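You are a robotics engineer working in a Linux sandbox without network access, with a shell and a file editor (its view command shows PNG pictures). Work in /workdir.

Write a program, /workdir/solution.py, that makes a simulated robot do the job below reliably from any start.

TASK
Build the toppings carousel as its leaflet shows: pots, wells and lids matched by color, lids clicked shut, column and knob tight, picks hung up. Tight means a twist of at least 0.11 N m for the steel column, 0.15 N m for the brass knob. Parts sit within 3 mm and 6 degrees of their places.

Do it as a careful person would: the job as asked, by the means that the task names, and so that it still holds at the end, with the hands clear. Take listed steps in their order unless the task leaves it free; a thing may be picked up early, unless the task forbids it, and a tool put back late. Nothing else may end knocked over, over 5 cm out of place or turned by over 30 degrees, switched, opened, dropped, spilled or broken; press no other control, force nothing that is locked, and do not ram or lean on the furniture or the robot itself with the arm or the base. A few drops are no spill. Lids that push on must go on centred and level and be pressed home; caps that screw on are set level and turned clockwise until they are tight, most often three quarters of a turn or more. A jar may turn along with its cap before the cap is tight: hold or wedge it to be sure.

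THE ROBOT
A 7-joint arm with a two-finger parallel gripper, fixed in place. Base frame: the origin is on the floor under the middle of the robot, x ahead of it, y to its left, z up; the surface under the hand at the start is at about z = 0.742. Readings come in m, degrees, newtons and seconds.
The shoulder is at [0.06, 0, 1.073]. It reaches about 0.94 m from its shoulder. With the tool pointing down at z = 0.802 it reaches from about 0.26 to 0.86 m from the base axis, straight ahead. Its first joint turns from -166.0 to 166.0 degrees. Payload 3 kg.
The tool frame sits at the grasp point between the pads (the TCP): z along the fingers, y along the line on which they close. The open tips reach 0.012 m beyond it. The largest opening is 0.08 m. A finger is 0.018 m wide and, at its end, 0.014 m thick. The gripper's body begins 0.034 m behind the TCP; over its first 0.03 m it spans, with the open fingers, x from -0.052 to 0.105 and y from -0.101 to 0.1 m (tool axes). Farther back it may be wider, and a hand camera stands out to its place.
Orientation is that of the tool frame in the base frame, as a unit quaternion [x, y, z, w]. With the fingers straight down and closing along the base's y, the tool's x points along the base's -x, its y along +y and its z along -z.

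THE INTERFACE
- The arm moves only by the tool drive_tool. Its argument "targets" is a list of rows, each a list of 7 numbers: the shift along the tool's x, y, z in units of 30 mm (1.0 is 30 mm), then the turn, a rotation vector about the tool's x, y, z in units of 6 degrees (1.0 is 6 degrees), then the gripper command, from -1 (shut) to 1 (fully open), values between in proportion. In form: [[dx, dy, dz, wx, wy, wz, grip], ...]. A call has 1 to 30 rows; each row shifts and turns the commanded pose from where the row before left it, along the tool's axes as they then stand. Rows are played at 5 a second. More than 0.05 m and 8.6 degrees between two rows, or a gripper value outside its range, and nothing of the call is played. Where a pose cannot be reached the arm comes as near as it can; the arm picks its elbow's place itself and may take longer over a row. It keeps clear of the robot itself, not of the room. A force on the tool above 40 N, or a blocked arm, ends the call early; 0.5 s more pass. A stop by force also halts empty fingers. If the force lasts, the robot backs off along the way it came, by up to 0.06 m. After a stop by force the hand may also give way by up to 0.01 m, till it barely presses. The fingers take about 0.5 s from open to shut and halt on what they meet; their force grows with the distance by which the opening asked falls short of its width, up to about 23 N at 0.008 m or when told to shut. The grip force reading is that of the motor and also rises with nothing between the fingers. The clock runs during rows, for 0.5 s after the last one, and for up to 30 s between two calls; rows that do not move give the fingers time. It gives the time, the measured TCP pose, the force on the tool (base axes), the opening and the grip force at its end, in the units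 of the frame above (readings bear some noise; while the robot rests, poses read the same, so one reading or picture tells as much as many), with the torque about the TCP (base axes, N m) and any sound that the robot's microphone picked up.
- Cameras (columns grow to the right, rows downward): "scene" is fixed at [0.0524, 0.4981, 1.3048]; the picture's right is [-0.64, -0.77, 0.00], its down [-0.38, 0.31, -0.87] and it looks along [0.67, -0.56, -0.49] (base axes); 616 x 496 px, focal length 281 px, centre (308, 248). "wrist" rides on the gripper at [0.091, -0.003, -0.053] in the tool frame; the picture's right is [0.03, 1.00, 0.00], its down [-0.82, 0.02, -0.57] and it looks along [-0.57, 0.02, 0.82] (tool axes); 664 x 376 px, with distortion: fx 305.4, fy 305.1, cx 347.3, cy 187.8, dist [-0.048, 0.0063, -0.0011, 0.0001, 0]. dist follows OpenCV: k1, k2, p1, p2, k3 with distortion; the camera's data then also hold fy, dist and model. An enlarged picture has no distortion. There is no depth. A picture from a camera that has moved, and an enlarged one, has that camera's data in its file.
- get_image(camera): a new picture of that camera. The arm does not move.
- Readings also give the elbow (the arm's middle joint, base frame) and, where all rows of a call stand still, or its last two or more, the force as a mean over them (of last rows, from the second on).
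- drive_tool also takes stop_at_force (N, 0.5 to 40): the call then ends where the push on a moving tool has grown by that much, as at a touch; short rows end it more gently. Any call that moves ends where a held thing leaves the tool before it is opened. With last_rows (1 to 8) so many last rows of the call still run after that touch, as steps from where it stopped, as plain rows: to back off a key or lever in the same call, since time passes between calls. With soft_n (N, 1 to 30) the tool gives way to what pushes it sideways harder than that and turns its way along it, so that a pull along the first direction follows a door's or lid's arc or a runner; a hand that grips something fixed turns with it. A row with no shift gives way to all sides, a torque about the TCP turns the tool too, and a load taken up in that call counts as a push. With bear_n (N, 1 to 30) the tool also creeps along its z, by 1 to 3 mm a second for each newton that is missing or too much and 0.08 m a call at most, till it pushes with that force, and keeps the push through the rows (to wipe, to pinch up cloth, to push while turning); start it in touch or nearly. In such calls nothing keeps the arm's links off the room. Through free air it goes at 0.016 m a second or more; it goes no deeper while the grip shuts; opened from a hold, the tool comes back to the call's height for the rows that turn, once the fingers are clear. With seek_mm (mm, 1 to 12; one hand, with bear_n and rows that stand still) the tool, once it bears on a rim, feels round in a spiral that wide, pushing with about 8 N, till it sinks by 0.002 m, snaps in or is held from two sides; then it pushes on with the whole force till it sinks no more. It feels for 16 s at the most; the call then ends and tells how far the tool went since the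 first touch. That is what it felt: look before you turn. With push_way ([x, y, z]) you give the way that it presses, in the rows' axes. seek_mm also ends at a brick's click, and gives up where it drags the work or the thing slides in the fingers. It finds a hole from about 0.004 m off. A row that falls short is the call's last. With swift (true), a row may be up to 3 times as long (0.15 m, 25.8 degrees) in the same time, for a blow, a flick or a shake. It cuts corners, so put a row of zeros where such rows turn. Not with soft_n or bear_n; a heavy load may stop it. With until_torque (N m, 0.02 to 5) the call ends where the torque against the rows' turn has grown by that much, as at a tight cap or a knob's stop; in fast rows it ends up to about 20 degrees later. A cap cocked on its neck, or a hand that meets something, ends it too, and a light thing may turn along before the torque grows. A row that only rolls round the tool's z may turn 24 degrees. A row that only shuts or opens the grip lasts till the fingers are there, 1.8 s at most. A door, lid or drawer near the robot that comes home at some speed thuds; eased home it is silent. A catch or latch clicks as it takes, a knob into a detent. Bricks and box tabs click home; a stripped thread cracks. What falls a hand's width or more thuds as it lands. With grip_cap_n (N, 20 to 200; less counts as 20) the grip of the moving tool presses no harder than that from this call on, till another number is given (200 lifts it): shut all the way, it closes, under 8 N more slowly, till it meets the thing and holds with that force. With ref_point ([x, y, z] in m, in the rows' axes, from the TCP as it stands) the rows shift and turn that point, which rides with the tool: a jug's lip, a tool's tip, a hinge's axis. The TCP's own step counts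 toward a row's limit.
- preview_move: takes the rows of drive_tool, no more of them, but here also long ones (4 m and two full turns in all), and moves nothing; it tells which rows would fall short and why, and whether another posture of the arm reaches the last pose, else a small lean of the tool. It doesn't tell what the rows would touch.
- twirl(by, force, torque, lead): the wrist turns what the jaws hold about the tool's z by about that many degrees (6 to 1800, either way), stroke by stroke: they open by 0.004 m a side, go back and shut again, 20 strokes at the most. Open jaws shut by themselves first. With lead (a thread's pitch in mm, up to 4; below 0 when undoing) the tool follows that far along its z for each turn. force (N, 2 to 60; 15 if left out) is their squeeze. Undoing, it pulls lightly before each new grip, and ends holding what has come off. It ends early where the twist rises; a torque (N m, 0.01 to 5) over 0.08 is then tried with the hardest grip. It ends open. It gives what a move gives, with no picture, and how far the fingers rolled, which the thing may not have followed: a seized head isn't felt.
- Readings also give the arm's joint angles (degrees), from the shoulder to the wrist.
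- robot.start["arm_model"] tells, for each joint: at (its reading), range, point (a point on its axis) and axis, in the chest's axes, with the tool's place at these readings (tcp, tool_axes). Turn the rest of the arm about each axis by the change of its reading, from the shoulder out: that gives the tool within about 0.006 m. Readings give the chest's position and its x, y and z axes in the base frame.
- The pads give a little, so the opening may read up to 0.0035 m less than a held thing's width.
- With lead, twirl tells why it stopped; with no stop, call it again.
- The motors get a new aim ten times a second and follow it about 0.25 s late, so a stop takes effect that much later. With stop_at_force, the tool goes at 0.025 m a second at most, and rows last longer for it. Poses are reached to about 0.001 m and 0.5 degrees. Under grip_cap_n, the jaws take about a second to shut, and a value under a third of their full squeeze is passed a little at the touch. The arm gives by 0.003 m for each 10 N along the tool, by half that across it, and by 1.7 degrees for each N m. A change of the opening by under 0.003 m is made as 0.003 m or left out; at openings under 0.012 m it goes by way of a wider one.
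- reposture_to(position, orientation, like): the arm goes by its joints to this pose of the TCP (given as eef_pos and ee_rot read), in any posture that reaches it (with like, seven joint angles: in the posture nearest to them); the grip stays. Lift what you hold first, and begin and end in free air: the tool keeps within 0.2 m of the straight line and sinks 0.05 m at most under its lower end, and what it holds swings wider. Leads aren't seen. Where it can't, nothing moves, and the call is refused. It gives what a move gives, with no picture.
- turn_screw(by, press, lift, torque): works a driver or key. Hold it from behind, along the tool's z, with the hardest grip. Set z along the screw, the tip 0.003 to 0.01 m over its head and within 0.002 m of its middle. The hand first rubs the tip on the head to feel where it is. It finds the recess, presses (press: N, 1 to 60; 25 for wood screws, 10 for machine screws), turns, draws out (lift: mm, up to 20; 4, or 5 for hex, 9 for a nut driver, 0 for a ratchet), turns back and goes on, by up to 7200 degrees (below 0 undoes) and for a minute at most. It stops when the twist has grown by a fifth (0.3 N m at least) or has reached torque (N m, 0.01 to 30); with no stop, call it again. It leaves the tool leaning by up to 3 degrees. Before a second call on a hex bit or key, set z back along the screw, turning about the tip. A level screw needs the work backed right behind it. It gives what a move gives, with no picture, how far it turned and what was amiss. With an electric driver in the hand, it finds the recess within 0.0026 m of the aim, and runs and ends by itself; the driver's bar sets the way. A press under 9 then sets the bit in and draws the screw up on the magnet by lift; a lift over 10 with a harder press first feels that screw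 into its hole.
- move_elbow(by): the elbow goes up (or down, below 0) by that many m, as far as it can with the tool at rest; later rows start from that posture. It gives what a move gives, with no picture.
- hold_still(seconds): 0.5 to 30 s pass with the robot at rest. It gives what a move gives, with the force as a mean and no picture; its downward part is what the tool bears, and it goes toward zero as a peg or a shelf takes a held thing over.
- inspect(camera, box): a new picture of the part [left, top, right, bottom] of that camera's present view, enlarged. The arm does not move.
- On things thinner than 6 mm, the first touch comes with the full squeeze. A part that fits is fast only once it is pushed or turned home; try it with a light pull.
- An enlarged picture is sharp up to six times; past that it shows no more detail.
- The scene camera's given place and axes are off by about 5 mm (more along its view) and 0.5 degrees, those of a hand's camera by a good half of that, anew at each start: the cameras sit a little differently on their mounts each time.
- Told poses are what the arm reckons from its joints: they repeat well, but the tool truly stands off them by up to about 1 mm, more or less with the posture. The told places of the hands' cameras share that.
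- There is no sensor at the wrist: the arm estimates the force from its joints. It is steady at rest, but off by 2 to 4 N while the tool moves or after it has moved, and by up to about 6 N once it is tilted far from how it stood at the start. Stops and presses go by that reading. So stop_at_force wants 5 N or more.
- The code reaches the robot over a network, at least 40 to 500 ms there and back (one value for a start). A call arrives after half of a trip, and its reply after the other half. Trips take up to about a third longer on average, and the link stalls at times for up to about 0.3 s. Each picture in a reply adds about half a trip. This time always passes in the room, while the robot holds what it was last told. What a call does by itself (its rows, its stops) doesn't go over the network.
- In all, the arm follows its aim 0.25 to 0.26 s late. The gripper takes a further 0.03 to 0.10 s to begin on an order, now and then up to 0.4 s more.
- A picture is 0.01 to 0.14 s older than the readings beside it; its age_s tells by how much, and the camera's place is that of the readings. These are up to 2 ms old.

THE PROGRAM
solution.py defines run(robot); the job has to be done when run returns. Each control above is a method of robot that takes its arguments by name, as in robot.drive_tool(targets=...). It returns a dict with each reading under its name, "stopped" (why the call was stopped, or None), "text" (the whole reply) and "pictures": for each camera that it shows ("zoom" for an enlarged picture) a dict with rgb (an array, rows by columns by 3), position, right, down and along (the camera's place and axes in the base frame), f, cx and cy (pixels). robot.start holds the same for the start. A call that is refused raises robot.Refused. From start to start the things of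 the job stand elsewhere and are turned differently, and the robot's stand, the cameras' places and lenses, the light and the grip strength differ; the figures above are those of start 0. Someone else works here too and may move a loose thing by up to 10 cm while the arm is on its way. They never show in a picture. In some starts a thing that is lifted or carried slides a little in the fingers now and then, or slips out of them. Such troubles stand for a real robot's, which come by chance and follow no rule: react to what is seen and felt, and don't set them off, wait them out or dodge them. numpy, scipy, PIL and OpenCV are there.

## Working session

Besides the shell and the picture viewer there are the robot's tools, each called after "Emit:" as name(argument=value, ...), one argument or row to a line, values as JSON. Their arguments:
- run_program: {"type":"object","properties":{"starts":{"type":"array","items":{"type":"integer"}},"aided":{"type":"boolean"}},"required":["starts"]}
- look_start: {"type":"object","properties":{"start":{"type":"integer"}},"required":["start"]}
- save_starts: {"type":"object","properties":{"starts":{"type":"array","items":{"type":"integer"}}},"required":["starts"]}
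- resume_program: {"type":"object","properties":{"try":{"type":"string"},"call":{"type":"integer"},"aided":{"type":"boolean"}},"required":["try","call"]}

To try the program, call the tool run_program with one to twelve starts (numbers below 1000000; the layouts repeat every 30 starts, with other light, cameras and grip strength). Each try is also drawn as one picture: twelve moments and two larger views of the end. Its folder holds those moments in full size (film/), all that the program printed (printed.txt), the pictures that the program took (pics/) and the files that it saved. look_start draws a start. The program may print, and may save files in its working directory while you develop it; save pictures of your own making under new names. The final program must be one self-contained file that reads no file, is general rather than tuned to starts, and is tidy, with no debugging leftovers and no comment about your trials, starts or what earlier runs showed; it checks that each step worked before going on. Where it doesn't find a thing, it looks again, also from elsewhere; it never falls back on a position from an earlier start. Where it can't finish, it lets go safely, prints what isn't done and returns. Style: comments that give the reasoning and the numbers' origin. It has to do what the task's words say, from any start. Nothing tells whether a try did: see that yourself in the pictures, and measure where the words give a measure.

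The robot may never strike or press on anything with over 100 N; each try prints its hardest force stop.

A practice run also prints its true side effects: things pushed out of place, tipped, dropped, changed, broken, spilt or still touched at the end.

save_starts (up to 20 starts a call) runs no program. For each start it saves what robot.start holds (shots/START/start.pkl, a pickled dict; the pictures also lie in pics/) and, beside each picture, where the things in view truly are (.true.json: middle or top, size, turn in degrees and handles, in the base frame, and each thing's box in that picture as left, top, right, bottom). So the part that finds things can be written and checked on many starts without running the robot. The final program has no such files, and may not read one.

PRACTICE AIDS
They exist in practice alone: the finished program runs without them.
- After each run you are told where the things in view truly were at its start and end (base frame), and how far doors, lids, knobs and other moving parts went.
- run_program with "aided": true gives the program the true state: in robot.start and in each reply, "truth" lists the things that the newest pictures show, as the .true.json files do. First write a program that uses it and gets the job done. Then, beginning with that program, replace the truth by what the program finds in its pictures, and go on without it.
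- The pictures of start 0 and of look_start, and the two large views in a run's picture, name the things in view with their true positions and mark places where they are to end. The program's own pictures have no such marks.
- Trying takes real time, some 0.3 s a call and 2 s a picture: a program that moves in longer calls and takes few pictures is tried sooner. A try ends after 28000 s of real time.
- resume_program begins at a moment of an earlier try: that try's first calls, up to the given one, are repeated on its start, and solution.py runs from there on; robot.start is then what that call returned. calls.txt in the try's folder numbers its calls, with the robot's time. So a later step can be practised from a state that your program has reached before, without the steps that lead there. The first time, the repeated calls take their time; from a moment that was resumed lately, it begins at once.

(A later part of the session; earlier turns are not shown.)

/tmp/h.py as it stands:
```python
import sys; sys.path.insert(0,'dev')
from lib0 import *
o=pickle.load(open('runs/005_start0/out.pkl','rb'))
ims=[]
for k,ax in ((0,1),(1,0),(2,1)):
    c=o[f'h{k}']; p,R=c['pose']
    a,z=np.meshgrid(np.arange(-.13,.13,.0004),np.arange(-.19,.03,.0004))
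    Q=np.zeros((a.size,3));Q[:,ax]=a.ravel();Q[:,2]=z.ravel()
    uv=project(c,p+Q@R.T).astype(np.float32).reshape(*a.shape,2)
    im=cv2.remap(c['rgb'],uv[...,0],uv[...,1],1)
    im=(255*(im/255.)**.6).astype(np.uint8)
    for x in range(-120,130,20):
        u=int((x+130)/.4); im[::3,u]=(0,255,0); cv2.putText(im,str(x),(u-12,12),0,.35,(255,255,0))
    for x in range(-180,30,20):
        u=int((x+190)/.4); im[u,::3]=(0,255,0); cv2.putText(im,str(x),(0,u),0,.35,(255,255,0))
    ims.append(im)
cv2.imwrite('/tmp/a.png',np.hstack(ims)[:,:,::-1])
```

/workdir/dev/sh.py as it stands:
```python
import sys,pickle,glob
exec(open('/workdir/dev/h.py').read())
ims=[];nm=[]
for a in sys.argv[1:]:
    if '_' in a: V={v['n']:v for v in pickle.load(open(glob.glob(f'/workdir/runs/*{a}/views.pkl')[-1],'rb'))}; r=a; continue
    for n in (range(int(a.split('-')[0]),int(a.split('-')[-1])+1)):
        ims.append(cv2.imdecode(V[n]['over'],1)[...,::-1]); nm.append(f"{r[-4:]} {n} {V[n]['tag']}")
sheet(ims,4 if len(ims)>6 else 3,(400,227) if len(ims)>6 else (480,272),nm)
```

```bash
cd /workdir && cat dev/lg.sh; bash dev/lg.sh 025_start112 60 110 220; grep -n -i 'reach' runs/025_start112/calls.txt | head; ls runs/025_start112; echo; bash dev/lg.sh 025_start114 95 300 200
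```

```text
# lg.sh run t0 t1
awk -v a=$2 -v b=$3 '$1>=a && $1<=b' /workdir/runs/*$1/log.txt | sed 's/  */ /g; s/\[ /[/g' | cut -c1-${4:-150}
 95 >>> Stopped: out of reach.
 95 j [-163.5 -67.3 91.8 80.4 62.3 100.5 -30.8] [608.5 -365.5 1021.2] 
 105 c42 reposture_to [434.9 -250.8 1091.2] w80.0 F [0.5 -0.5 0.2] 
 105 >>> Not done: ring, turntable, column, red pot, blue pot, green pot, yellow pot, purple pot, red lid, blue lid, green lid, yellow lid, purple lid, hanger, knob, first pick, second pick, third pick.
 105 j [-34.6 -17.5 0.7 134.4 0.4 63.2 -0.4] [434.9 -250.8 1091.2] 
calls.txt
film
film.png
log.txt
pics
printed.txt
solution.py
views.pkl

 108 sight ring #1 sup 0.96 moved [0.4 -0.9] d132 err[0.1 0. 0.9] tilt 0/0.0 yaw 125.0
 111 sight ring #2 sup 0.95 moved [0.2 -0.2] d108 err[-0.2 -0. 0.9] tilt 0/0.0 yaw 125.0
 114 NOTE L12
 116 take ring #3 sup 0.91 [2. -0. 15.] ax -12.2 sc 0.999
 116 way 3.8 (174, 11)
 116 way 3.8 (174, 11)
 117 c50 [363.9 27. 812.2] w0.0 F [-0.5 0.4 0.6] stopped in row 3: the held thing left the tool; the commanded pose is 
 117 >>> Mishap: it slipped out of the fingers.
 117 j [2.4 0.9 3.4 166.8 29.8 20.9 -148.5] [363.9 27. 812.2] 
 127 sight base #4 sup 0.78 moved [-0.3 0.1] d256 err[-0.2 1.6 0.7] tilt 0/0.0 yaw -39.0
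 148 SURVEY ring [362.7 29.4 743.9] tilt 0 true ([0.363, 0.029, 0.743], 0) #5 #6 #7 #8
 148 grasp 13.7 [125.6 12. ]
 148 grasp 13.7 [125.6 12. ]
 155 sight ring #9 sup 0.97 moved [0.2 -0.4] d133 err[0.1 0.1 0.9] tilt 0/0.0 yaw 124.0
 159 sight ring #10 sup 0.97 moved [0.3 -0.6] d108 err[-0.6 0.2 0.9] tilt 0/0.0 yaw 124.0
 162 NOTE L12
 164 take ring #11 sup 0.91 [2.3 0. 14.8] ax -12.2 sc 0.993
 164 way 3.6 (192, 11)
 164 way 3.6 (192, 11)
 167 c74 [466.9 83.2 819.8] w0.0 F [-1.7 -0.8 0.7] stopped in row 8: the held thing left the tool; the commanded pose is 
 167 >>> Mishap: it slipped out of the fingers.
 167 j [51.3 16.1 -38.5 144.8 30.2 36.5 -166.7] [466.9 83.2 819.8] 
 177 sight base #12 sup 0.81 moved [0.2 -0.2] d256 err[-0. 1.3 0.7] tilt 0/0.0 yaw -39.0
 197 SURVEY ring not found true ([0.426, 0.065, 0.743], 0) #13 #14 #15 #16
 232 >>> Mishap: out of reach.
 232 j [163.6 -67.7 -91.7 81.1 -62.8 99.9 31.2] [605.2 370.3 1016.9] 
 237 sight base #17 sup 0.80 moved [0.9 0. ] d257 err[0.9 1. 0.7] tilt 0/0.0 yaw -39.0
 256 SURVEY ring not found true ([0.426, 0.065, 0.743], 0) #18 #19 #20 #21
 291 >>> Mishap: out of reach.
 291 j [163.5 -69.6 -89.8 81.1 -64.8 101.4 31.5] [604.5 369.8 1017.5] 
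 296 sight base #22 sup 0.79 moved [-0. 0.1] d256 err[0.9 1.1 0.7] tilt 0/0.0 yaw -39.0
```

```bash
cd /workdir && tail -n 22 runs/025_start112/calls.txt | cut -c1-260; python3 dev/sh.py 025_start114 13-16
```

```text
21 56.8 s inspect
22 59.6 s drive_tool
23 60.1 s inspect
24 61.9 s drive_tool
25 68.9 s drive_tool
26 71.3 s drive_tool
27 71.7 s inspect
28 75.3 s drive_tool
29 75.8 s inspect
30 79.4 s drive_tool
31 79.9 s inspect
32 83.5 s drive_tool
33 83.9 s inspect
34 88.3 s drive_tool
35 88.7 s inspect
36 93.3 s drive_tool
37 93.8 s inspect
38 95.7 s drive_tool
39 97.2 s drive_tool
40 98.6 s drive_tool
41 102.1 s drive_tool
42 105.8 s reposture_to
```

View /tmp/a.png

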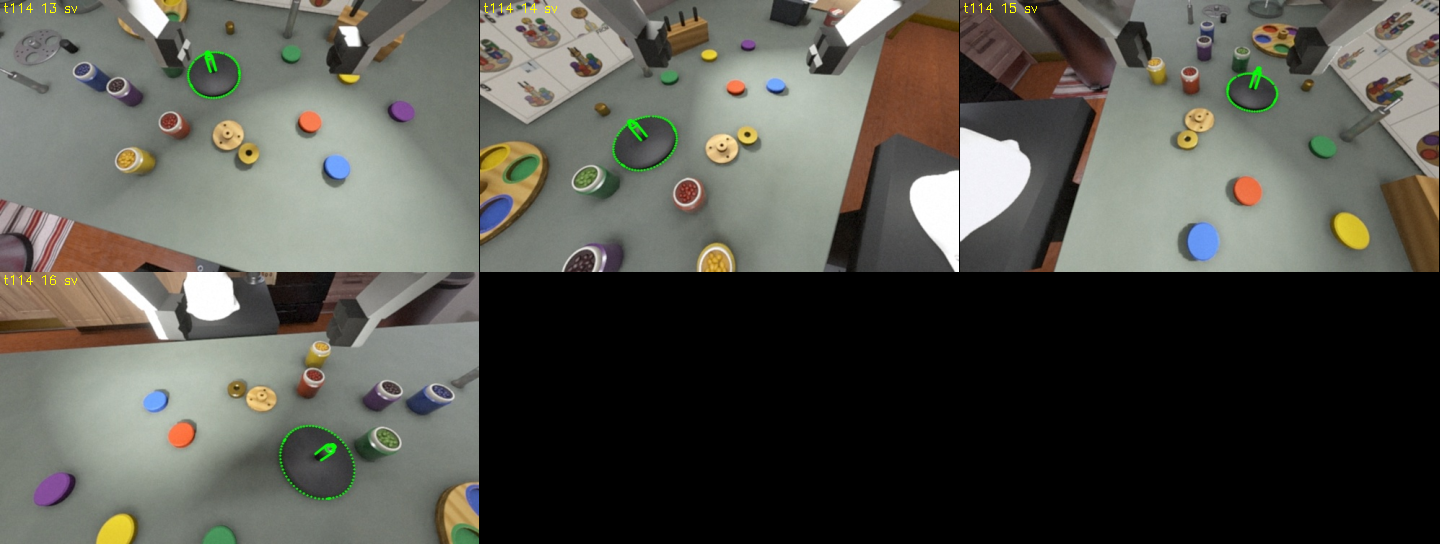

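```bash
cd /workdir && cat src/p3_table.py; bash dev/lg.sh 025_start122 925 1000 200; echo; bash dev/lg.sh 025_start119 100 330 200
```

```text
# ---------------------------------------------------------------- searching the table

CELL = 5 * MM
PLAN = np.stack(np.meshgrid(np.arange(-0.3, 1.1, CELL), np.arange(-1.0, 1.0, CELL), [0.0],
                            indexing="ij"), -1)[:, :, 0]  # all that the hand may come near


def distances(point):
    return np.hypot(PLAN[..., 0] - point[0], PLAN[..., 1] - point[1])


OUT = distances(SHOULDER)


def core_of(body):
    return np.array([body.up(height) for height in np.linspace(*CORES[body.kind], 3)])


class Survey:
    """Whole pictures from several places, laid over a plan of the table."""

    def __init__(self, views, table):
        self.views, self.table = views, table
        self.bare_masks = [ndimage.binary_dilation(view.bare, iterations=2) for view in views]
        share = self.share(self.bare_masks, [table], OUT < 1.1)
        self.seen, self.bare = share >= 0, share > 0.2
        labels, count = ndimage.label(share > 0.5)
        if not count:
            raise Trouble("no table in sight")
        cells = np.argwhere(labels == np.bincount(labels[labels > 0]).argmax())
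        cells = cells[:, ::-1].astype(np.int32)
        top = cv2.fillConvexPoly(np.zeros(OUT.shape, np.uint8), cv2.convexHull(cells), 1)
        self.top = ndimage.binary_erosion(top, iterations=3)  # the table, without the floor

    def share(self, masks, heights, area):
        """How often the spots at those heights over each cell fall into their view's mask;
        -1 where no view shows them."""
        hits, seen = np.zeros((2, *OUT.shape))
        for z in heights:
            points = PLAN[area] + UP * z
            for view, mask in zip(self.views, masks):
                shown = view.shows(points)
                hits[area] += shown & view.read(mask, points)
                seen[area] += shown
        return np.where(seen > 0, hits / np.maximum(seen, 1), -1)

    def blotches(self, paint, body, area, count):
        """The likeliest places for such a body: its paint shows there, with bare table about."""
        area = area & self.top & ndimage.binary_dilation(~self.bare, iterations=3)
        share = self.share([view.painted[paint] for view in self.views], core_of(body)[:, 2], area)
        heat = (ndimage.gaussian_filter(share.clip(0), 0.6 * body.radius / CELL)
                * ndimage.gaussian_filter(self.bare * 1.0, (body.radius + 0.02) / CELL) ** 0.5)
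        peaks = area & (heat > 0.08) & (heat == ndimage.maximum_filter(heat, 9))
        return PLAN[peaks][np.argsort(-heat[peaks])[:count]]

    def candidates(self, paint, poses, area, count, step=2 * MM):
        """(score, body) for the best of these poses at each blotch, judged by its edges in the
        four nearest views that show it, and by its paint in all of them."""
        found, radius, core = [], poses[0].radius, core_of(poses[0])
        shifts = grid(0.008 + 0.45 * radius + apart(core[0], core[1]), step)
        for place in self.blotches(paint, poses[0], area, count):
            around = place + UP * core[1, 2] + grid(radius, 0.7 * radius)
            views = sorted((view for view in self.views if view.shows(around).mean() > 0.7),
                           key=lambda view: np.linalg.norm(view.eye - around[0]))
            if views:
                bodies = [pose.shifted(at_height(place - core_of(pose)[1], 0)) for pose in poses]
                body, likeness = snap(views[:4], bodies, shifts, step)
                if likeness > 0.3:
                    body = fit(views[:4], body, reaches=(3, 2, 1))
                    edges = np.mean([view.support(body) for view in views[:4]])
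                    worn = np.mean([view.wears(body, paint) for view in views])
                    doubt = 1 + 0.3 / len(views)
                    found.append((edges * min(0.3 + worn, 1) / doubt, body))
        return found

    def identify(self, poses, near, reach, known=()):
        """Finds the parts named in `poses` (name: lists of poses that are alike in height).
        The surest and nearest matches come first and keep the others off their ground."""
        area = (distances(near) < reach) & (OUT < 0.97)
        found, big = {}, [name for name in poses if name in ("base", "turntable")]
        for names in (big, [name for name in poses if name not in big]):
            for body in (*known, *found.values()):  # the turntable's wells look like lids
                area = area & (distances(body.middle) > body.radius)
            offers = [(score * (1 - 0.3 * apart(body.middle, near)), name, body)
                      for name in names for group in poses[name]
                      for score, body in self.candidates(PAINTS[name], group, area,
                                                         5 if len(group) > 15 else 16)]
            self.offers = getattr(self, "offers", []) + offers  #DEV
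            for score, name, body in sorted(offers, key=lambda offer: -offer[0]):
                if score > 0.3 and name not in found and all(
                        apart(body.middle, other.middle) > 0.9 * (body.radius + other.radius)
                        for other in (*found.values(), *known)
                        if other.span[0] < body.span[1] or other.kind == body.kind):
                    found[name] = body
                    self.scores = {**getattr(self, "scores", {}), name: score}  #DEV
        return found

    def heights(self, bodies):
        """How high things stand on each cell, leaving out these bodies.

        A spot in the air is empty if bare table shows through it, or if most views have only
        the known bodies there. Things stand on the table, so the lowest empty spot counts.
        """
        heights = np.zeros(OUT.shape)
        strange = [~(view.covered(bodies) | bare) for view, bare in zip(self.views, self.bare_masks)]
        solid = (self.top | (OUT > 0.7)) & ~self.bare
        for z in np.arange(0, 0.2, 0.01):
            solid &= self.share(strange, [self.table + z], solid) > 0.5
            solid &= self.share(self.bare_masks, [self.table + z], solid) <= 0.2
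            heights[solid] = z + 0.005
        return heights
 929 sight turntable #129 sup 0.90 moved [-0.4 -0.2] d357 err[-1.1 0.6 0.2] tilt 0/0.0 yaw -93.0
 929 sight hanger #130 sup 0.97 moved [1. 0.3] d261 err[-0.7 0. 0.5] tilt 0/0.0 yaw -9.0
 929 DONE hanger call 538 j [-28 -14 36 134 9 57 32]
 929 grasp 13.0 [345.8 0. ]
 929 grasp 13.0 [345.8 0. ]
 936 sight knob #131 sup 0.94 moved [-0.7 0.1] d152 err[0.1 0.1 1. ] tilt 0/0.0 yaw -153.0
 942 sight knob #132 sup 0.96 moved [-0.2 -0. ] d122 err[-0.1 0. 1. ] tilt 0/0.0 yaw -153.0
 947 take knob #133 sup 0.91 [0.8 -0.1 14.5] ax 0.0 sc 0.999
 947 way 10.6 (12, 7)
 947 way 10.6 (12, 7)
 950 c550 [738.6 113.9 827.5] w0.0 F [-0.6 0.4 -0.4] stopped in row 5: the held thing left the tool; the commanded pose is 
 950 >>> Mishap: it slipped out of the fingers.
 950 j [-15.9 47.1 30.1 92.7 -29.1 48.1 38.6] [738.6 113.9 827.5] 
 958 sight turntable #134 sup 0.85 moved [-0.2 0.1] d254 err[-0.7 1.3 0.2] tilt 0/0.0 yaw -93.0
 978 SURVEY knob [816.5 206.6 747.5] tilt 90 true ([0.816, 0.206, 0.747], 90) #135 #136 #137 #138
 978 grasp -1000.0 [217.7 32. ]
 978 grasp -1000.0 [217.7 32. ]
 990 c565 reposture_to [506. 59.8 1084.5] w80.0 F [-1.8 0.1 0.1] 
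 990 grasp -1000.0 [217.7 32. ]
 990 >>> Mishap: no way to the knob.
 990 j [7.7 -17.6 -0.1 135.7 0. 61.5 -0.4] [506. 59.8 1084.5] 
 994 sight turntable #139 sup 0.84 moved [0. 0.2] d255 err[-0.6 1.5 0.2] tilt 0/0.0 yaw -93.0
 994 grasp -1000.0 [217.7 32. ]
 994 grasp -1000.0 [217.7 32. ]
 994 grasp -1000.0 [217.7 32. ]
 994 >>> Mishap: no way to the knob.
 994 j [5.8 -0.3 -1.8 143.2 -0.1 37.3 -1.5] [524.5 32.1 925.7] 

 108 sight ring #1 sup 0.95 moved [-0.8 -0.3] d155 err[-0.5 -0.8 0.7] tilt 0/0.0 yaw 51.0
 114 sight ring #2 sup 0.98 moved [-0.4 0.1] d126 err[-0.8 -1. 0.7] tilt 0/0.0 yaw 51.0
 118 take ring #3 sup 0.88 [0.9 -0.7 13.9] ax -0.1 sc 0.991
 118 way 3.8 (0, 11)
 118 way 3.8 (0, 11)
 124 sight base #4 sup 0.80 moved [0.1 -0. ] d177 err[0.3 -0.6 0.4] tilt 0/0.0 yaw 88.0
 124 load ring #5 sup 0.75 [0.9 -0.7 13.9] ax -0.1 err[-1.3 -0.2 0.5] tilt 0/0.5 yaw 89.0
 129 load ring #6 sup 0.71 [0.9 -0.7 13.9] ax -0.1 err[-1.3 -0.8 0.8] tilt 0/0.1 yaw 89.0
 133 load ring #7 sup 0.87 [0.9 -0.7 13.9] ax -0.1 err[-1.2 -0.6 1.3] tilt 0/0.1 yaw 89.0
 137 c66 8 [518.4 331.1 816.3] w40.6 F [-0.4 -0.7 0.1] touch 
 139 c67 8 [518.2 331.3 816.2] w40.6 F [0.1 -0.6 2. ] touch 
 139 missing 44.3 off [0. 0.2]
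 139 load ring #8 sup 0.31 [0.9 -0.7 13.9] ax -0.1 err[-1.7 -0.4 0.4] tilt 1/0.1 yaw 89.0
 145 c74 8 [517.5 331.3 815.4] w40.6 F [0.2 1.3 -2.2] touch 
 147 c75 8 [517.3 331.1 815.1] w40.6 F [0.5 1.4 -0.9] touch 
 147 missing 43.2 off [-0.9 0. ]
 147 load ring #9 sup 0.60 [0.9 -0.7 13.9] ax -0.1 err[-1.6 -0.6 0.3] tilt 2/0.2 yaw 89.0
 150 c79 8 [518.9 331.2 816. ] w40.6 F [0.5 -0.9 0.3] touch 
 152 c80 8 [518.8 331.1 815.9] w40.6 F [0.6 -0.4 1.4] touch 
 152 missing 44.0 off [0.6 0. ]
 152 load ring #10 SLID 1.7 sup 0.85 [1.3 -0.3 13.2] ax -2.6 err[-1.2 -0.2 0.8] tilt 3/2.6 yaw 90.0
 158 c87 8 [516.8 330.7 815.3] w40.6 F [-2.1 -0.4 -0.2] touch 
 159 c88 8 [516.7 330.7 815.1] w40.6 F [-0.9 0.1 0.4] touch 
 159 missing 43.9 off [-1.2 0.1]
 159 load ring #11 sup 0.73 [1.3 -0.3 13.2] ax -2.6 err[-2. -0.6 1. ] tilt 1/0.2 yaw 89.0
 165 c95 8 [517.9 329.8 816.1] w40.6 F [-1.5 -1.7 -1.9] touch 
 167 c96 8 [517.6 330. 815.7] w40.6 F [-1.4 -0.5 -0.5] touch 
 167 missing 44.5 off [-0.3 -0.6]
 167 load ring #12 sup 0.64 [1.3 -0.3 13.2] ax -2.6 err[-2.1 -0.3 1.6] tilt 1/0.2 yaw 89.0
 170 c100 8 [518.3 331.2 816.1] w40.6 F [0.7 -0.7 -2.1] touch 
 172 c101 8 [518.3 331.3 816. ] w40.6 F [-0.8 -0.4 -0.3] touch 
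 172 missing 44.8 off [0.2 0.5]
 172 load ring #13 sup 0.67 [1.3 -0.3 13.2] ax -2.6 err[-1.5 -0.1 0.9] tilt 2/0.6 yaw 89.0
 178 c108 8 [518.2 329.8 816.2] w40.6 F [1.8 1.2 -0.4] touch 
 179 c109 8 [518. 329.6 816.2] w40.6 F [-1.2 0. 1.9] touch 
 179 missing 45.0 off [0.1 -1.1]
 179 load ring #14 sup 0.55 [1.3 -0.3 13.2] ax -2.6 err[-1.7 -0.7 1.1] tilt 2/0.2 yaw 89.0
 183 c113 8 [519.6 330.9 815.9] w40.6 F [0.2 0. 0. ] touch 
 185 c114 8 [519.4 330.8 815.8] w40.6 F [-0.7 0.4 -0.5] touch 
 185 missing 44.6 off [1.5 0. ]
 185 load ring #15 SLID 2.6 sup 0.83 [2.6 -0.5 12.6] ax -7.6 err[-2.1 -0.7 1.1] tilt 3/4.9 yaw 90.0
 190 c120 8 [519.3 332.4 816. ] w40.6 F [-0.1 1. -0.9] touch 
 191 c121 8 [519.2 332.2 816. ] w40.6 F [-0.4 0.8 0.5] touch 
 191 missing 45.1 off [1. 1.4]
 191 load ring #16 sup 0.85 [2.6 -0.5 12.6] ax -7.6 err[-2.7 -0.3 1.2] tilt 0/0.2 yaw 89.0
 196 c127 8 [518.2 332.7 815.7] w40.6 F [0.2 0.6 0.3] touch 
 198 c128 8 [518. 332.6 815.7] w40.6 F [-0.7 1.2 0.7] touch 
 198 missing 44.8 off [-0.1 1.7]
 198 load ring #17 sup 0.69 [2.6 -0.5 12.6] ax -7.6 err[-1.9 -0.9 0.9] tilt 0/0.4 yaw 89.0
 204 c135 8 [517.1 332.1 815.8] w40.6 F [-0.6 -0.9 -0.5] touch 
 206 c136 8 [516.8 332. 815.6] w40.6 F [-1.5 -1. -0.9] touch 
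 206 missing 44.8 off [-1.4 1.1]
 206 load ring #18 sup 0.78 [2.6 -0.5 12.6] ax -7.6 err[-2.1 -0.5 0.8] tilt 1/0.2 yaw 89.0
 216 missing 10.4 off [-1.6 -0.1]
 221 sight base #19 sup 0.84 moved [-0.2 0.2] d250 err[0.1 -0.4 0.4] tilt 0/0.0 yaw 88.0
 221 sight ring #20 sup 0.95 moved [-0.5 -0.1] d260 err[-0.4 -0.5 1.1] tilt 0/0.0 yaw 89.0
 221 DONE ring call 148 j [26 7 11 134 -2 38 39]
 221 grasp 13.9 [346.5 0. ]
 221 grasp 13.1 [373.5 15. ]
 221 grasp 12.9 [340.3 15. ]
 221 grasp 12.9 [325. 15.]
 221 grasp 10.3 [212.2 15. ]
 221 grasp 13.9 [390. 15.]
 221 grasp 13.4 [344.8 15. ]
 221 grasp 13.4 [45.4 15. ]
 221 grasp 13.4 [45.4 15. ]
 226 sight blue lid #21 sup 0.97 moved [-0.5 -1. ] d144 err[-1. -0.6 1.2] tilt 0/0.0 yaw 28.0
 231 sight blue lid #22 sup 0.88 moved [-0.4 -0.4] d122 err[-1.6 -0.6 1.2] tilt 0/0.0 yaw 28.0
 234 NOTE L15
 235 take blue lid #23 sup 0.85 [2.1 -0.3 15.6] ax -15.2 sc 0.990
 235 NOTE put-lid0
 238 load blue lid #24 sup 0.88 [2.1 -0.3 15.6] ax -15.2 err[-2.4 -0.5 0.3] tilt 0/0.3 yaw 31.0
 241 c162 6 [438.3 158.7 755.8] w45.4 F [0.6 1. -1.1] touch 
 243 c163 6 [438.3 158.8 755.8] w45.4 F [-0.8 0.2 -0.9] touch 
 245 grasp 13.8 [-4.7 15. ]
 245 grasp 11.4 [126.3 15. ]
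 245 grasp 13.0 [48.1 22. ]
 245 grasp 13.6 [53.2 0. ]
 245 grasp 10.5 [39.3 0. ]
 245 grasp 13.8 [56. 30.]
 245 grasp 13.8 [56. 30.]
 254 sight turntable #25 sup 0.93 moved [-0.2 -1.3] d137 err[-0. 0.8 0.7] tilt 0/0.0 yaw -81.0
 260 sight turntable #26 NONE sup 0.13 moved [0. 0.] d120 err[-64.3 -3.8 0.7] tilt 0/0.0 yaw -82.0
 260 >>> Mishap: the turntable is not where it was.
 260 j [33. 77.8 20.8 46.9 -18. 28.7 -9.9] [687.1 604.5 793.1] 
 269 sight base #27 sup 0.84 moved [-0.1 -0.4] d261 err[-0.5 -0.7 0.4] tilt 0/0.0 yaw 88.0
 269 grasp 13.6 [358.5 0. ]
 269 grasp 12.4 [373.5 15. ]
 269 grasp 12.3 [340.3 15. ]
 269 grasp 12.3 [325. 15.]
 269 grasp 11.0 [212.2 15. ]
 269 grasp 14.0 [54. 15.]
 269 grasp 14.0 [8.8 15. ]
 269 grasp 14.0 [22.9 15. ]
 269 grasp 14.0 [-4.7 15. ]
 269 grasp 11.2 [126.3 15. ]
 269 grasp 12.8 [48.1 22. ]
 269 grasp 13.4 [341.2 0. ]
 269 grasp 10.3 [39.3 0. ]
 291 SURVEY turntable [721.5 663.7 756.7] tilt 0 true ([0.722, 0.663, 0.756], 0) #28 #29 #30 #31
 291 grasp -1000.0 [393.1 30. ]
 291 grasp -1000.0 [393.1 30. ]
 291 grasp -1000.0 [393.1 30. ]
 303 sight turntable #32 sup 0.92 moved [-0. -0.7] d206 err[-0.4 0.3 0.7] tilt 0/0.0 yaw -82.0
 305 >>> Mishap: out of reach.
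 305 j [39. 85.4 14.8 23.7 -15.8 49.6 0.1] [699.7 592.1 815.3] 
 314 sight base #33 sup 0.83 moved [0.5 0.4] d261 err[0.2 -0.6 0.4] tilt 0/0.0 yaw 88.0
 314 grasp 13.6 [358.5 0. ]
 314 grasp 12.4 [373.5 15. ]
 314 grasp 12.3 [340.3 15. ]
 314 grasp 12.2 [325. 15.]
 314 grasp 11.0 [212.2 15. ]
 314 grasp 14.0 [54. 15.]
 314 grasp 14.0 [8.8 15. ]
 314 grasp 14.0 [22.9 15. ]
 314 grasp 14.0 [-4.7 15. ]
 314 grasp 11.2 [126.3 15. ]
 314 grasp 12.8 [48.1 22. ]
 314 grasp 13.4 [341.2 0. ]
 314 grasp 10.2 [39.3 0. ]
 314 grasp -1000.0 [393.1 30. ]
 314 grasp -1000.0 [393.1 30. ]
 314 grasp -1000.0 [393.1 30. ]
 324 sight turntable #34 sup 0.92 moved [0.1 -0. ] d207 err[-0.3 0.2 0.7] tilt 0/0.0 yaw -82.0
 326 >>> Mishap: out of reach.
 326 j [39.4 83.6 11.5 27. -12.1 48. -0.3] [699.5 592.2 813.7] 
```

```bash
cd /workdir && bash dev/lg.sh 025_start128 440 545 200; python3 dev/sh.py 025_start128 49-54
```

```text
 441 c215 8 [305.1 354.5 805. ] w41.6 F [0.5 1.3 0.3] touch 
 441 missing -1.0 off [0.1 -0.1]
 447 sight turntable #45 sup 0.64 moved [0. 0.3] d306 err[1.7 0. 0.9] tilt 1/0.0 yaw -107.0
 447 sight blue pot #46 sup 0.88 moved [-1.7 -2. ] d258 err[-0.3 -0. 2.8] tilt 1/0.0 yaw 33.0
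 447 DONE blue pot call 220 j [22 -24 34 156 19 45 -19]
 447 grasp 13.7 [90.9 15. ]
 447 grasp 13.7 [90.9 15. ]
 453 sight green pot #47 sup 0.92 moved [-0.3 -1.4] d144 err[-0.1 0.8 1.9] tilt 0/0.0 yaw -143.0
 456 sight green pot #48 sup 0.92 moved [-0.2 0.3] d117 err[0.2 1. 1.9] tilt 0/0.0 yaw -143.0
 460 NOTE L15
 462 take green pot #49 sup 0.89 [7.2 -0.1 32.3] ax -15.1 sc 0.997
 462 way 9.2 (126, 0)
 462 way 9.2 (126, 0)
 469 c229 [375. 356.4 856.6] w0.0 F [-0.2 0.6 2.6] stopped in row 28: the held thing left the tool; the commanded pose is 
 469 >>> Mishap: it slipped out of the fingers.
 469 j [-33. 40.7 70.7 140.8 -45.5 32.9 -52.6] [375. 356.4 856.6] 
 477 sight turntable #50 sup 0.51 moved [0.1 -0.4] d252 err[1.6 1.2 0.9] tilt 1/0.0 yaw -104.0
 480 sight turntable #51 sup 0.59 moved [0. 0.3] d283 err[1.7 1.5 0.9] tilt 1/0.0 yaw -104.0
 480 sight green pot #52 NONE sup 0.12 moved [0. 0.] d260 err[12.8 1.4 -0.2] tilt 75/0.0 yaw -75.0
 485 sight turntable #53 sup 0.62 moved [0.5 0.3] d305 err[1.4 -2.3 0.9] tilt 1/0.0 yaw -104.0
 485 sight green pot #54 NONE sup 0.08 moved [0. 0.] d259 err[1.2 -13.7 -0.2] tilt 75/0.0 yaw -75.0
 506 SURVEY green pot not found true ([0.369, 0.349, 0.797], 75) #55 #56 #57 #58
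 543 SURVEY green pot not found true ([0.369, 0.349, 0.797], 75) #59 #60 #61 #62
 543 >>> Mishap: the green pot is not to be seen.
 543 j [45. 57.7 77.4 80.9 -51.3 93.4 27. ] [19. 659.1 1018.4] 
```

View /tmp/a.png

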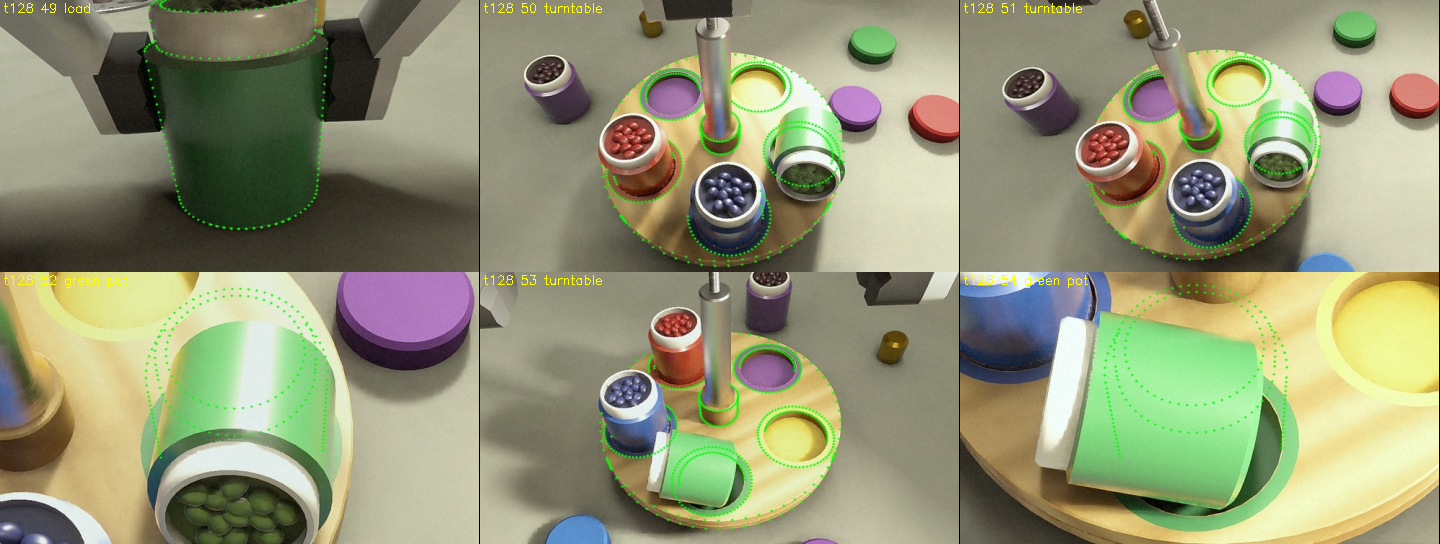

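```bash
cd /workdir && cat src/p1_shapes.py
```

```text
"""Builds the toppings carousel in the order of its leaflet.

The leaflet's steps: base, brass ring, turntable, column, pots, lids, hanger, knob, picks.

Every part is round, so one method finds them all: the part's outline is laid over the hand
camera's picture and moved till its edges match. Each part is measured before it is gripped,
in the fingers, and in its place. A height map of the table decides from which side the hand
comes and how high it travels. Lengths are in m and angles in degrees, unless marked.
"""
from collections import namedtuple
from contextlib import suppress
from dataclasses import dataclass, replace
from functools import cached_property

import cv2
import numpy as np
from scipy import ndimage
from scipy.optimize import linear_sum_assignment
from scipy.spatial.distance import cdist
from scipy.spatial.transform import Rotation

MM = 0.001
UP = np.array([0.0, 0.0, 1.0])
SHOULDER = np.array([0.06, 0.0, 0.0])  # foot of the first joint's axis (robot's data)
TABLE_ABOUT = 0.742                    # task text; the true height is measured at each start


class Trouble(Exception):
    """A step did not work out; the job looks again and tries anew."""


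class Unreachable(Trouble):
    """No pose of the hand gets at a part."""


# ---------------------------------------------------------------- geometry

def turned(vector):
    """Rotation matrix for a rotation vector in degrees."""
    return cv2.Rodrigues(np.radians(np.asarray(vector, float)))[0]


def turn_of(matrix):
    """Rotation vector, in degrees, of a rotation matrix."""
    return Rotation.from_matrix(matrix).as_rotvec(degrees=True)


def heading(angle):
    return np.array([np.cos(np.radians(angle)), np.sin(np.radians(angle)), 0.0])


def angle_of(vector):
    return float(np.degrees(np.arctan2(vector[1], vector[0])))


def wrapped(angle, middle=0.0):
    return (angle - middle + 180) % 360 - 180 + middle


def bearing(point):
    """Direction of a point as seen from the shoulder."""
    return angle_of(point - SHOULDER)


def apart(a, b=SHOULDER):
    """Level distance between two points."""
    return float(np.hypot(a[0] - b[0], a[1] - b[1]))


def at_height(point, z):
    return np.array([point[0], point[1], z])


def grid(reach, step):
    """Level shifts that fill a circle."""
    ticks = np.arange(-int(reach / step), int(reach / step) + 1) * step
    x, y = (a.ravel() for a in np.meshgrid(ticks, ticks))
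    return np.c_[x, y, 0 * x][np.hypot(x, y) <= reach]


def attitude(yaw, lean=0.0):
    """Tool axes with the camera facing `yaw` and the jaws closing on a level line.

    With `lean` above 0 the fingers point ahead of straight down, and the camera sinks.
    """
    return turned(UP * yaw) @ turned([0, -lean, 0]) @ np.diag([-1.0, 1.0, -1.0])


def yaw_of(axes):
    return angle_of(axes[:, 1]) - 90


def righting(axis):
    """The shortest turn that brings `axis` upright."""
    return Rotation.align_vectors([UP], [axis])[0].as_matrix()


# ---------------------------------------------------------------- the kit

class Shape:
    """A round part: an outline of (radius, height) corners in mm, spun about its axis.

    The outline runs outwards along the bottom, up the side and inwards along the top. A
    corner with a third entry is a crease, which shows even where it is no silhouette.
    `marks` are circles off the axis (offset, radius, height, far half only), `count` of each.
    """
    CELL = 0.25 * MM

    def __init__(self, outline, marks=(), count=1):
        self.corners = np.array([corner[:2] for corner in outline]) * MM
        self.radius, self.height = self.corners.max(0)
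        self.count = count
        self.offset = marks[0][0] * MM if marks else 0.0
        ahead = np.roll(self.corners, -1, 0) - self.corners
        normals = np.c_[ahead[:, 1], -ahead[:, 0]] / np.linalg.norm(ahead, axis=1)[:, None]
        rows = []
        for k, (r, z) in enumerate(self.corners):
            if r > 0:
                convex = normals[k - 1] @ ahead[k] < 0
                rows.append(self._circle(UP * z, r, normals[k - 1], normals[k],
                                         convex, len(outline[k]) > 2))
        for offset, r, z, far_only in marks:
            for k in range(count):
                middle = (heading(360 * k / count) * offset + UP * z) * MM
                face = (0, 1 if z else -1)
                rows.append(self._circle(middle, r * MM, face, (-1, 0) if far_only else face,
                                         False, True))
        self.circles = np.vstack(rows)
        self.walls = np.array([(r, z) for (r, low), (dr, dz) in zip(self.corners, ahead)
                               if r > 0 and dr == 0 and dz > 4 * MM
                               for z in np.arange(low + MM, low + dz, 2 * MM)])
        self.skin = np.array([  # points all over it, 6 mm apart at most
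            heading(angle) * r + UP * z
            for corner, way in zip(self.corners, ahead)
            for r, z in np.linspace(corner, corner + way, int(np.hypot(*way) / 0.006) + 1, False)
            for angle in np.linspace(0, 360, int(r / MM) + 8, False)])
        # The inside, shrunk by 0.5 mm so that an edge is not hidden by its own faces.
        cells = np.round(self.corners / self.CELL).astype(np.int32) + [0, 4]
        solid = cv2.fillPoly(np.zeros(cells.max(0)[::-1] + 4, np.uint8), [cells], 1)
        self.solid = cv2.erode(solid, np.ones((5, 5), np.uint8)) > 0

    @staticmethod
    def _circle(middle, r, face_a, face_b, convex, crease):
        """Rows of point, tangent, both faces' normals and two flags, about 2 mm apart."""
        angles = np.linspace(0, 2 * np.pi, int(np.clip(np.pi * r / MM, 14, 64)), endpoint=False)
        out = np.c_[np.cos(angles), np.sin(angles), 0 * angles]
        return np.c_[middle + r * out, np.cross(UP, out), face_a[0] * out + face_a[1] * UP,
                     face_b[0] * out + face_b[1] * UP, np.tile([convex, crease], (len(out), 1))]

    def edges(self, eye):
        """Points and tangents of the edges that face an eye, all in the part's own axes."""
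        rows = self.circles
        sight = eye - rows[:, :3]
        a, b = (sight * rows[:, 6:9]).sum(1) > 0, (sight * rows[:, 9:12]).sum(1) > 0
        rows = rows[((a != b) & (rows[:, 12] > 0)) | (a & b & (rows[:, 13] > 0))]
        away = np.hypot(eye[0], eye[1])
        r, z = np.tile(self.walls[self.walls[:, 0] < 0.8 * away], (2, 1)).T
        side = np.arctan2(eye[1], eye[0]) + np.arccos(r / away) * np.repeat([1, -1], len(r) // 2)
        return (np.vstack([rows[:, :3], np.c_[r * np.cos(side), r * np.sin(side), z]]),
                np.vstack([rows[:, 3:6], np.tile(UP, (len(r), 1))]))

    def holds(self, points):
        """Which points lie inside."""
        r = (np.hypot(points[..., 0], points[..., 1]) / self.CELL).astype(int)
        z = (points[..., 2] / self.CELL + 4.5).astype(int)
        return self.solid[z.clip(0, len(self.solid) - 1), r.clip(0, self.solid.shape[1] - 1)]


# Measured in close pictures from several sides, for a kit whose turntable is 180 mm wide.
# Kits differ by one common factor, which is measured at each start.
SHAPES = {
    "base": Shape([(0, 0), (58, 0), (58, 10.5), (53.5, 16), (6, 16), (6, 59.3, 1), (5.3, 60),
                   (2.9, 60), (2.9, 69.2), (2.1, 70, 1), (0, 70)]),
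    "ring": Shape([(7.1, 0, 1), (19.4, 0), (19.9, 0.6), (19.9, 11.4, 1), (19.4, 12),
                   (7.1, 12, 1)]),
    "turntable": Shape([(6.3, 0), (90, 0), (90, 13.4, 1), (89.5, 13.8), (14, 13.8, 1),
                        (14, 31, 1), (13.5, 31.5), (6.5, 31.5, 1)],
                       marks=[(60, 27.1, 13.8, False), (60, 22.3, 13.8, True)], count=5),
    "column": Shape([(0, 0), (12, 0, 1), (12, 3), (9, 8), (9, 84.5, 1), (8.2, 85.5), (2.9, 85.5),
                     (2.9, 110.2), (2.1, 111), (0, 111)]),
    "pot": Shape([(0, 0), (21.4, 0), (22, 0.6, 1), (22, 41.3), (19, 42.4, 1), (19, 49.3),
                  (18.3, 50), (16.3, 50, 1), (16.3, 44), (0, 44)]),
    "lid": Shape([(19.3, 0, 1), (22.5, 0, 1), (22.5, 10.8, 1), (20.6, 13, 1), (0, 13), (0, 8),
                  (19.3, 8)]),
    "hanger": Shape([(3.5, 0, 1), (31, 0, 1), (31, 5.5, 1), (30.5, 6), (10.3, 6, 1),
                     (10.3, 15.5, 1), (9.8, 16), (4, 16), (3.5, 15.4, 1)],
                    marks=[(22, 3, 6, False), (22, 3, 0, False)], count=3),
    "knob": Shape([(0, 0), (11.4, 0, 1), (11.4, 20.8, 1), (8.5, 23.8, 1), (0, 23.8)]),
    "pick": Shape([(0, 0), (0.6, 0), (1.5, 6), (1.5, 50), (6, 50), (6, 82), (4.3, 85), (0, 85)]),
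    "handle": Shape([(0, 50), (6, 50), (6, 82), (4.3, 85), (0, 85)]),  # a pick in its block
    "carousel": Shape([(0, 28), (90, 28), (90, 42), (83, 90), (31, 90), (31, 152), (12, 152),
                       (12, 186), (0, 186)]),  # the room that the built parts will fill
}
# The stretch of each part's height (mm) that shows its paint best.
CORES = {"base": (10, 16), "ring": (4, 12), "turntable": (8, 14), "column": (20, 80),
         "pot": (10, 35), "lid": (5, 12), "hanger": (3, 6), "knob": (6, 20), "pick": (58, 78),
         "handle": (58, 78)}
HUES = {"red": (-25, 16), "blue": (195, 252), "green": (75, 175), "yellow": (16, 75),
        "purple": (252, 325)}
POTS, LIDS = ([f"{colour} {kind}" for colour in HUES] for kind in ("pot", "lid"))
PICKS = ["first pick", "second pick", "third pick"]
ORDER = ["ring", "turntable", "column", *POTS, *LIDS, "hanger", "knob", *PICKS]
PAINTS = {"base": "grey", "column": "grey",
          **dict.fromkeys(("turntable", "ring", "hanger", "knob"), "yellow"),  # wood and brass
          **{name: name.split()[0] for name in POTS + LIDS}, **dict.fromkeys(PICKS, "black")}
# Where the fingers hold a part (mm): its radius and height there, and the lowest they may go.
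GRIPS = {"ring": (19.9, 7, 0), "turntable": (14, 24, 13.8), "column": (9, 79, 0),
         "pot": (22, 35, 0), "lid": (22.5, 7, 0), "hanger": (10.3, 12, 6), "knob": (11.4, 14, 0),
         "pick": (6, 72, 56), "handle": (6, 72, 56)}
# Held upright, pots and lids leave the hand 0 to 2 mm beside the column; leaning, 8 to 14 mm.
LEANS = {"pot": 15, "lid": 15}
# Where a part belongs: on which part, and at what height of that part's outline. Counted up from
# there (mm): where the two begin to engage, where it is let go, and from where it would slide
# home by itself. The ring has to slide the last bit, as the spindle meets the palm first.
Seat = namedtuple("Seat", "bearer height mouth short slides")
SEATS = {"ring": Seat("base", 16, 54, 11, 36), "turntable": Seat("base", 28, 42, 0, 15),
         "column": Seat("base", 60, 10, 5, 0), "pot": Seat("turntable", 6.3, 7.5, 0, 0),
         "lid": Seat("pot", 42.4, 7.6, 0.5, 0), "hanger": Seat("column", 85.5, 25.5, 0, 15),
         "knob": Seat("hanger", 16, 9.5, 7, 0), "pick": Seat("hanger", -44, 50, 0, 28)}
TWISTS = {"column": 0.11, "knob": 0.15}  # N m (task text)
PITCH = 1.0  # mm a turn, as usual for studs 6 mm thick
# Where a part is tried if it meets a rim: so close together that no mouth fits between.
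TAPS = [np.zeros(3), *(heading(angle) * 0.9 * MM for angle in (180, 0, 120, 300, 60, 240)),
        *(heading(angle) * 1.9 * MM for angle in range(0, 360, 45))]
TRIES = 7  # for each step of the leaflet
# The tilts at which a part may come to rest after a fall.
FALLEN = {"ring": [90], "column": [92], "pot": [90, 180], "lid": [90, 180], "hanger": [154, 180],
          "knob": [90, 180], "pick": [88]}
# Yaw, lean and distance: all round, near and far, so that no error can pass for another.
CALIBRATION_VIEWS = ((0, 0, 0.26), (-90, 0, 0.24), (0, -25, 0.22), (90, 22, 0.32),
                     (180, -15, 0.24), (180, 0, 0.24))


def kind_of(name):
    return name.split()[-1]


def bearer_of(name):
    return name.replace("lid", "pot") if name in LIDS else SEATS[kind_of(name)].bearer


@dataclass(frozen=True, eq=False)
class Body:
    """A shape in its place: `foot` is the middle of its underside."""
    kind: str
    foot: np.ndarray
    axes: np.ndarray
    scale: float

    @property
    def shape(self):
        return SHAPES[self.kind]

    @property
    def radius(self):
        return self.shape.radius * self.scale

    @property
    def height(self):
        return self.shape.height * self.scale

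    @property
    def bulk(self):
        """Radius of the ball round it."""
        return float(np.hypot(self.radius, self.height / 2))

    @property
    def axis(self):
        return self.axes[:, 2]

    @property
    def middle(self):
        return self.foot + self.axis * self.height / 2

    @property
    def tilt(self):
        return float(np.degrees(np.arccos(np.clip(self.axis[2], -1, 1))))

    @property
    def fallen(self):
        return self.tilt > 20

    @property
    def pivot(self):
        """Of a held part, in the tool's frame: the point of its axis between the pads."""
        return self.foot - self.axis * (self.foot @ self.axis)

    @property
    def span(self):
        """Its lowest and highest z."""
        r, z = self.shape.corners.T * self.scale
        along, across = self.foot[2] + z * self.axis[2], r * np.hypot(*self.axis[:2])
        return (along - across).min(), (along + across).max()

    @property
    def skin(self):
        return self.world(self.shape.skin)

    def world(self, points):
        return self.foot + self.scale * points @ self.axes.T

    def local(self, points):
        return (points - self.foot) @ self.axes / self.scale

    def up(self, millimetres):
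        """The point on its axis at that height of its outline."""
        return self.world(UP * millimetres * MM)

    def mark(self, k, millimetres):
        """The middle of its k-th well or hole, at that height of its outline."""
        return self.world(heading(360 * k / self.shape.count) * self.shape.offset
                          + UP * millimetres * MM)

    def shifted(self, shift):
        return replace(self, foot=self.foot + shift)

    def spun(self, angle):
        return replace(self, axes=self.axes @ turned(UP * angle))

    def swung(self, turn, pivot):
        return replace(self, foot=pivot + turn @ (self.foot - pivot), axes=turn @ self.axes)

    def resting(self, z):
        return self.shifted(UP * (z - self.span[0]))

    def in_frame(self, origin, axes):
        return replace(self, foot=axes.T @ (self.foot - origin), axes=axes.T @ self.axes)

    def from_frame(self, origin, axes):
        return replace(self, foot=origin + axes @ self.foot, axes=axes @ self.axes)
```

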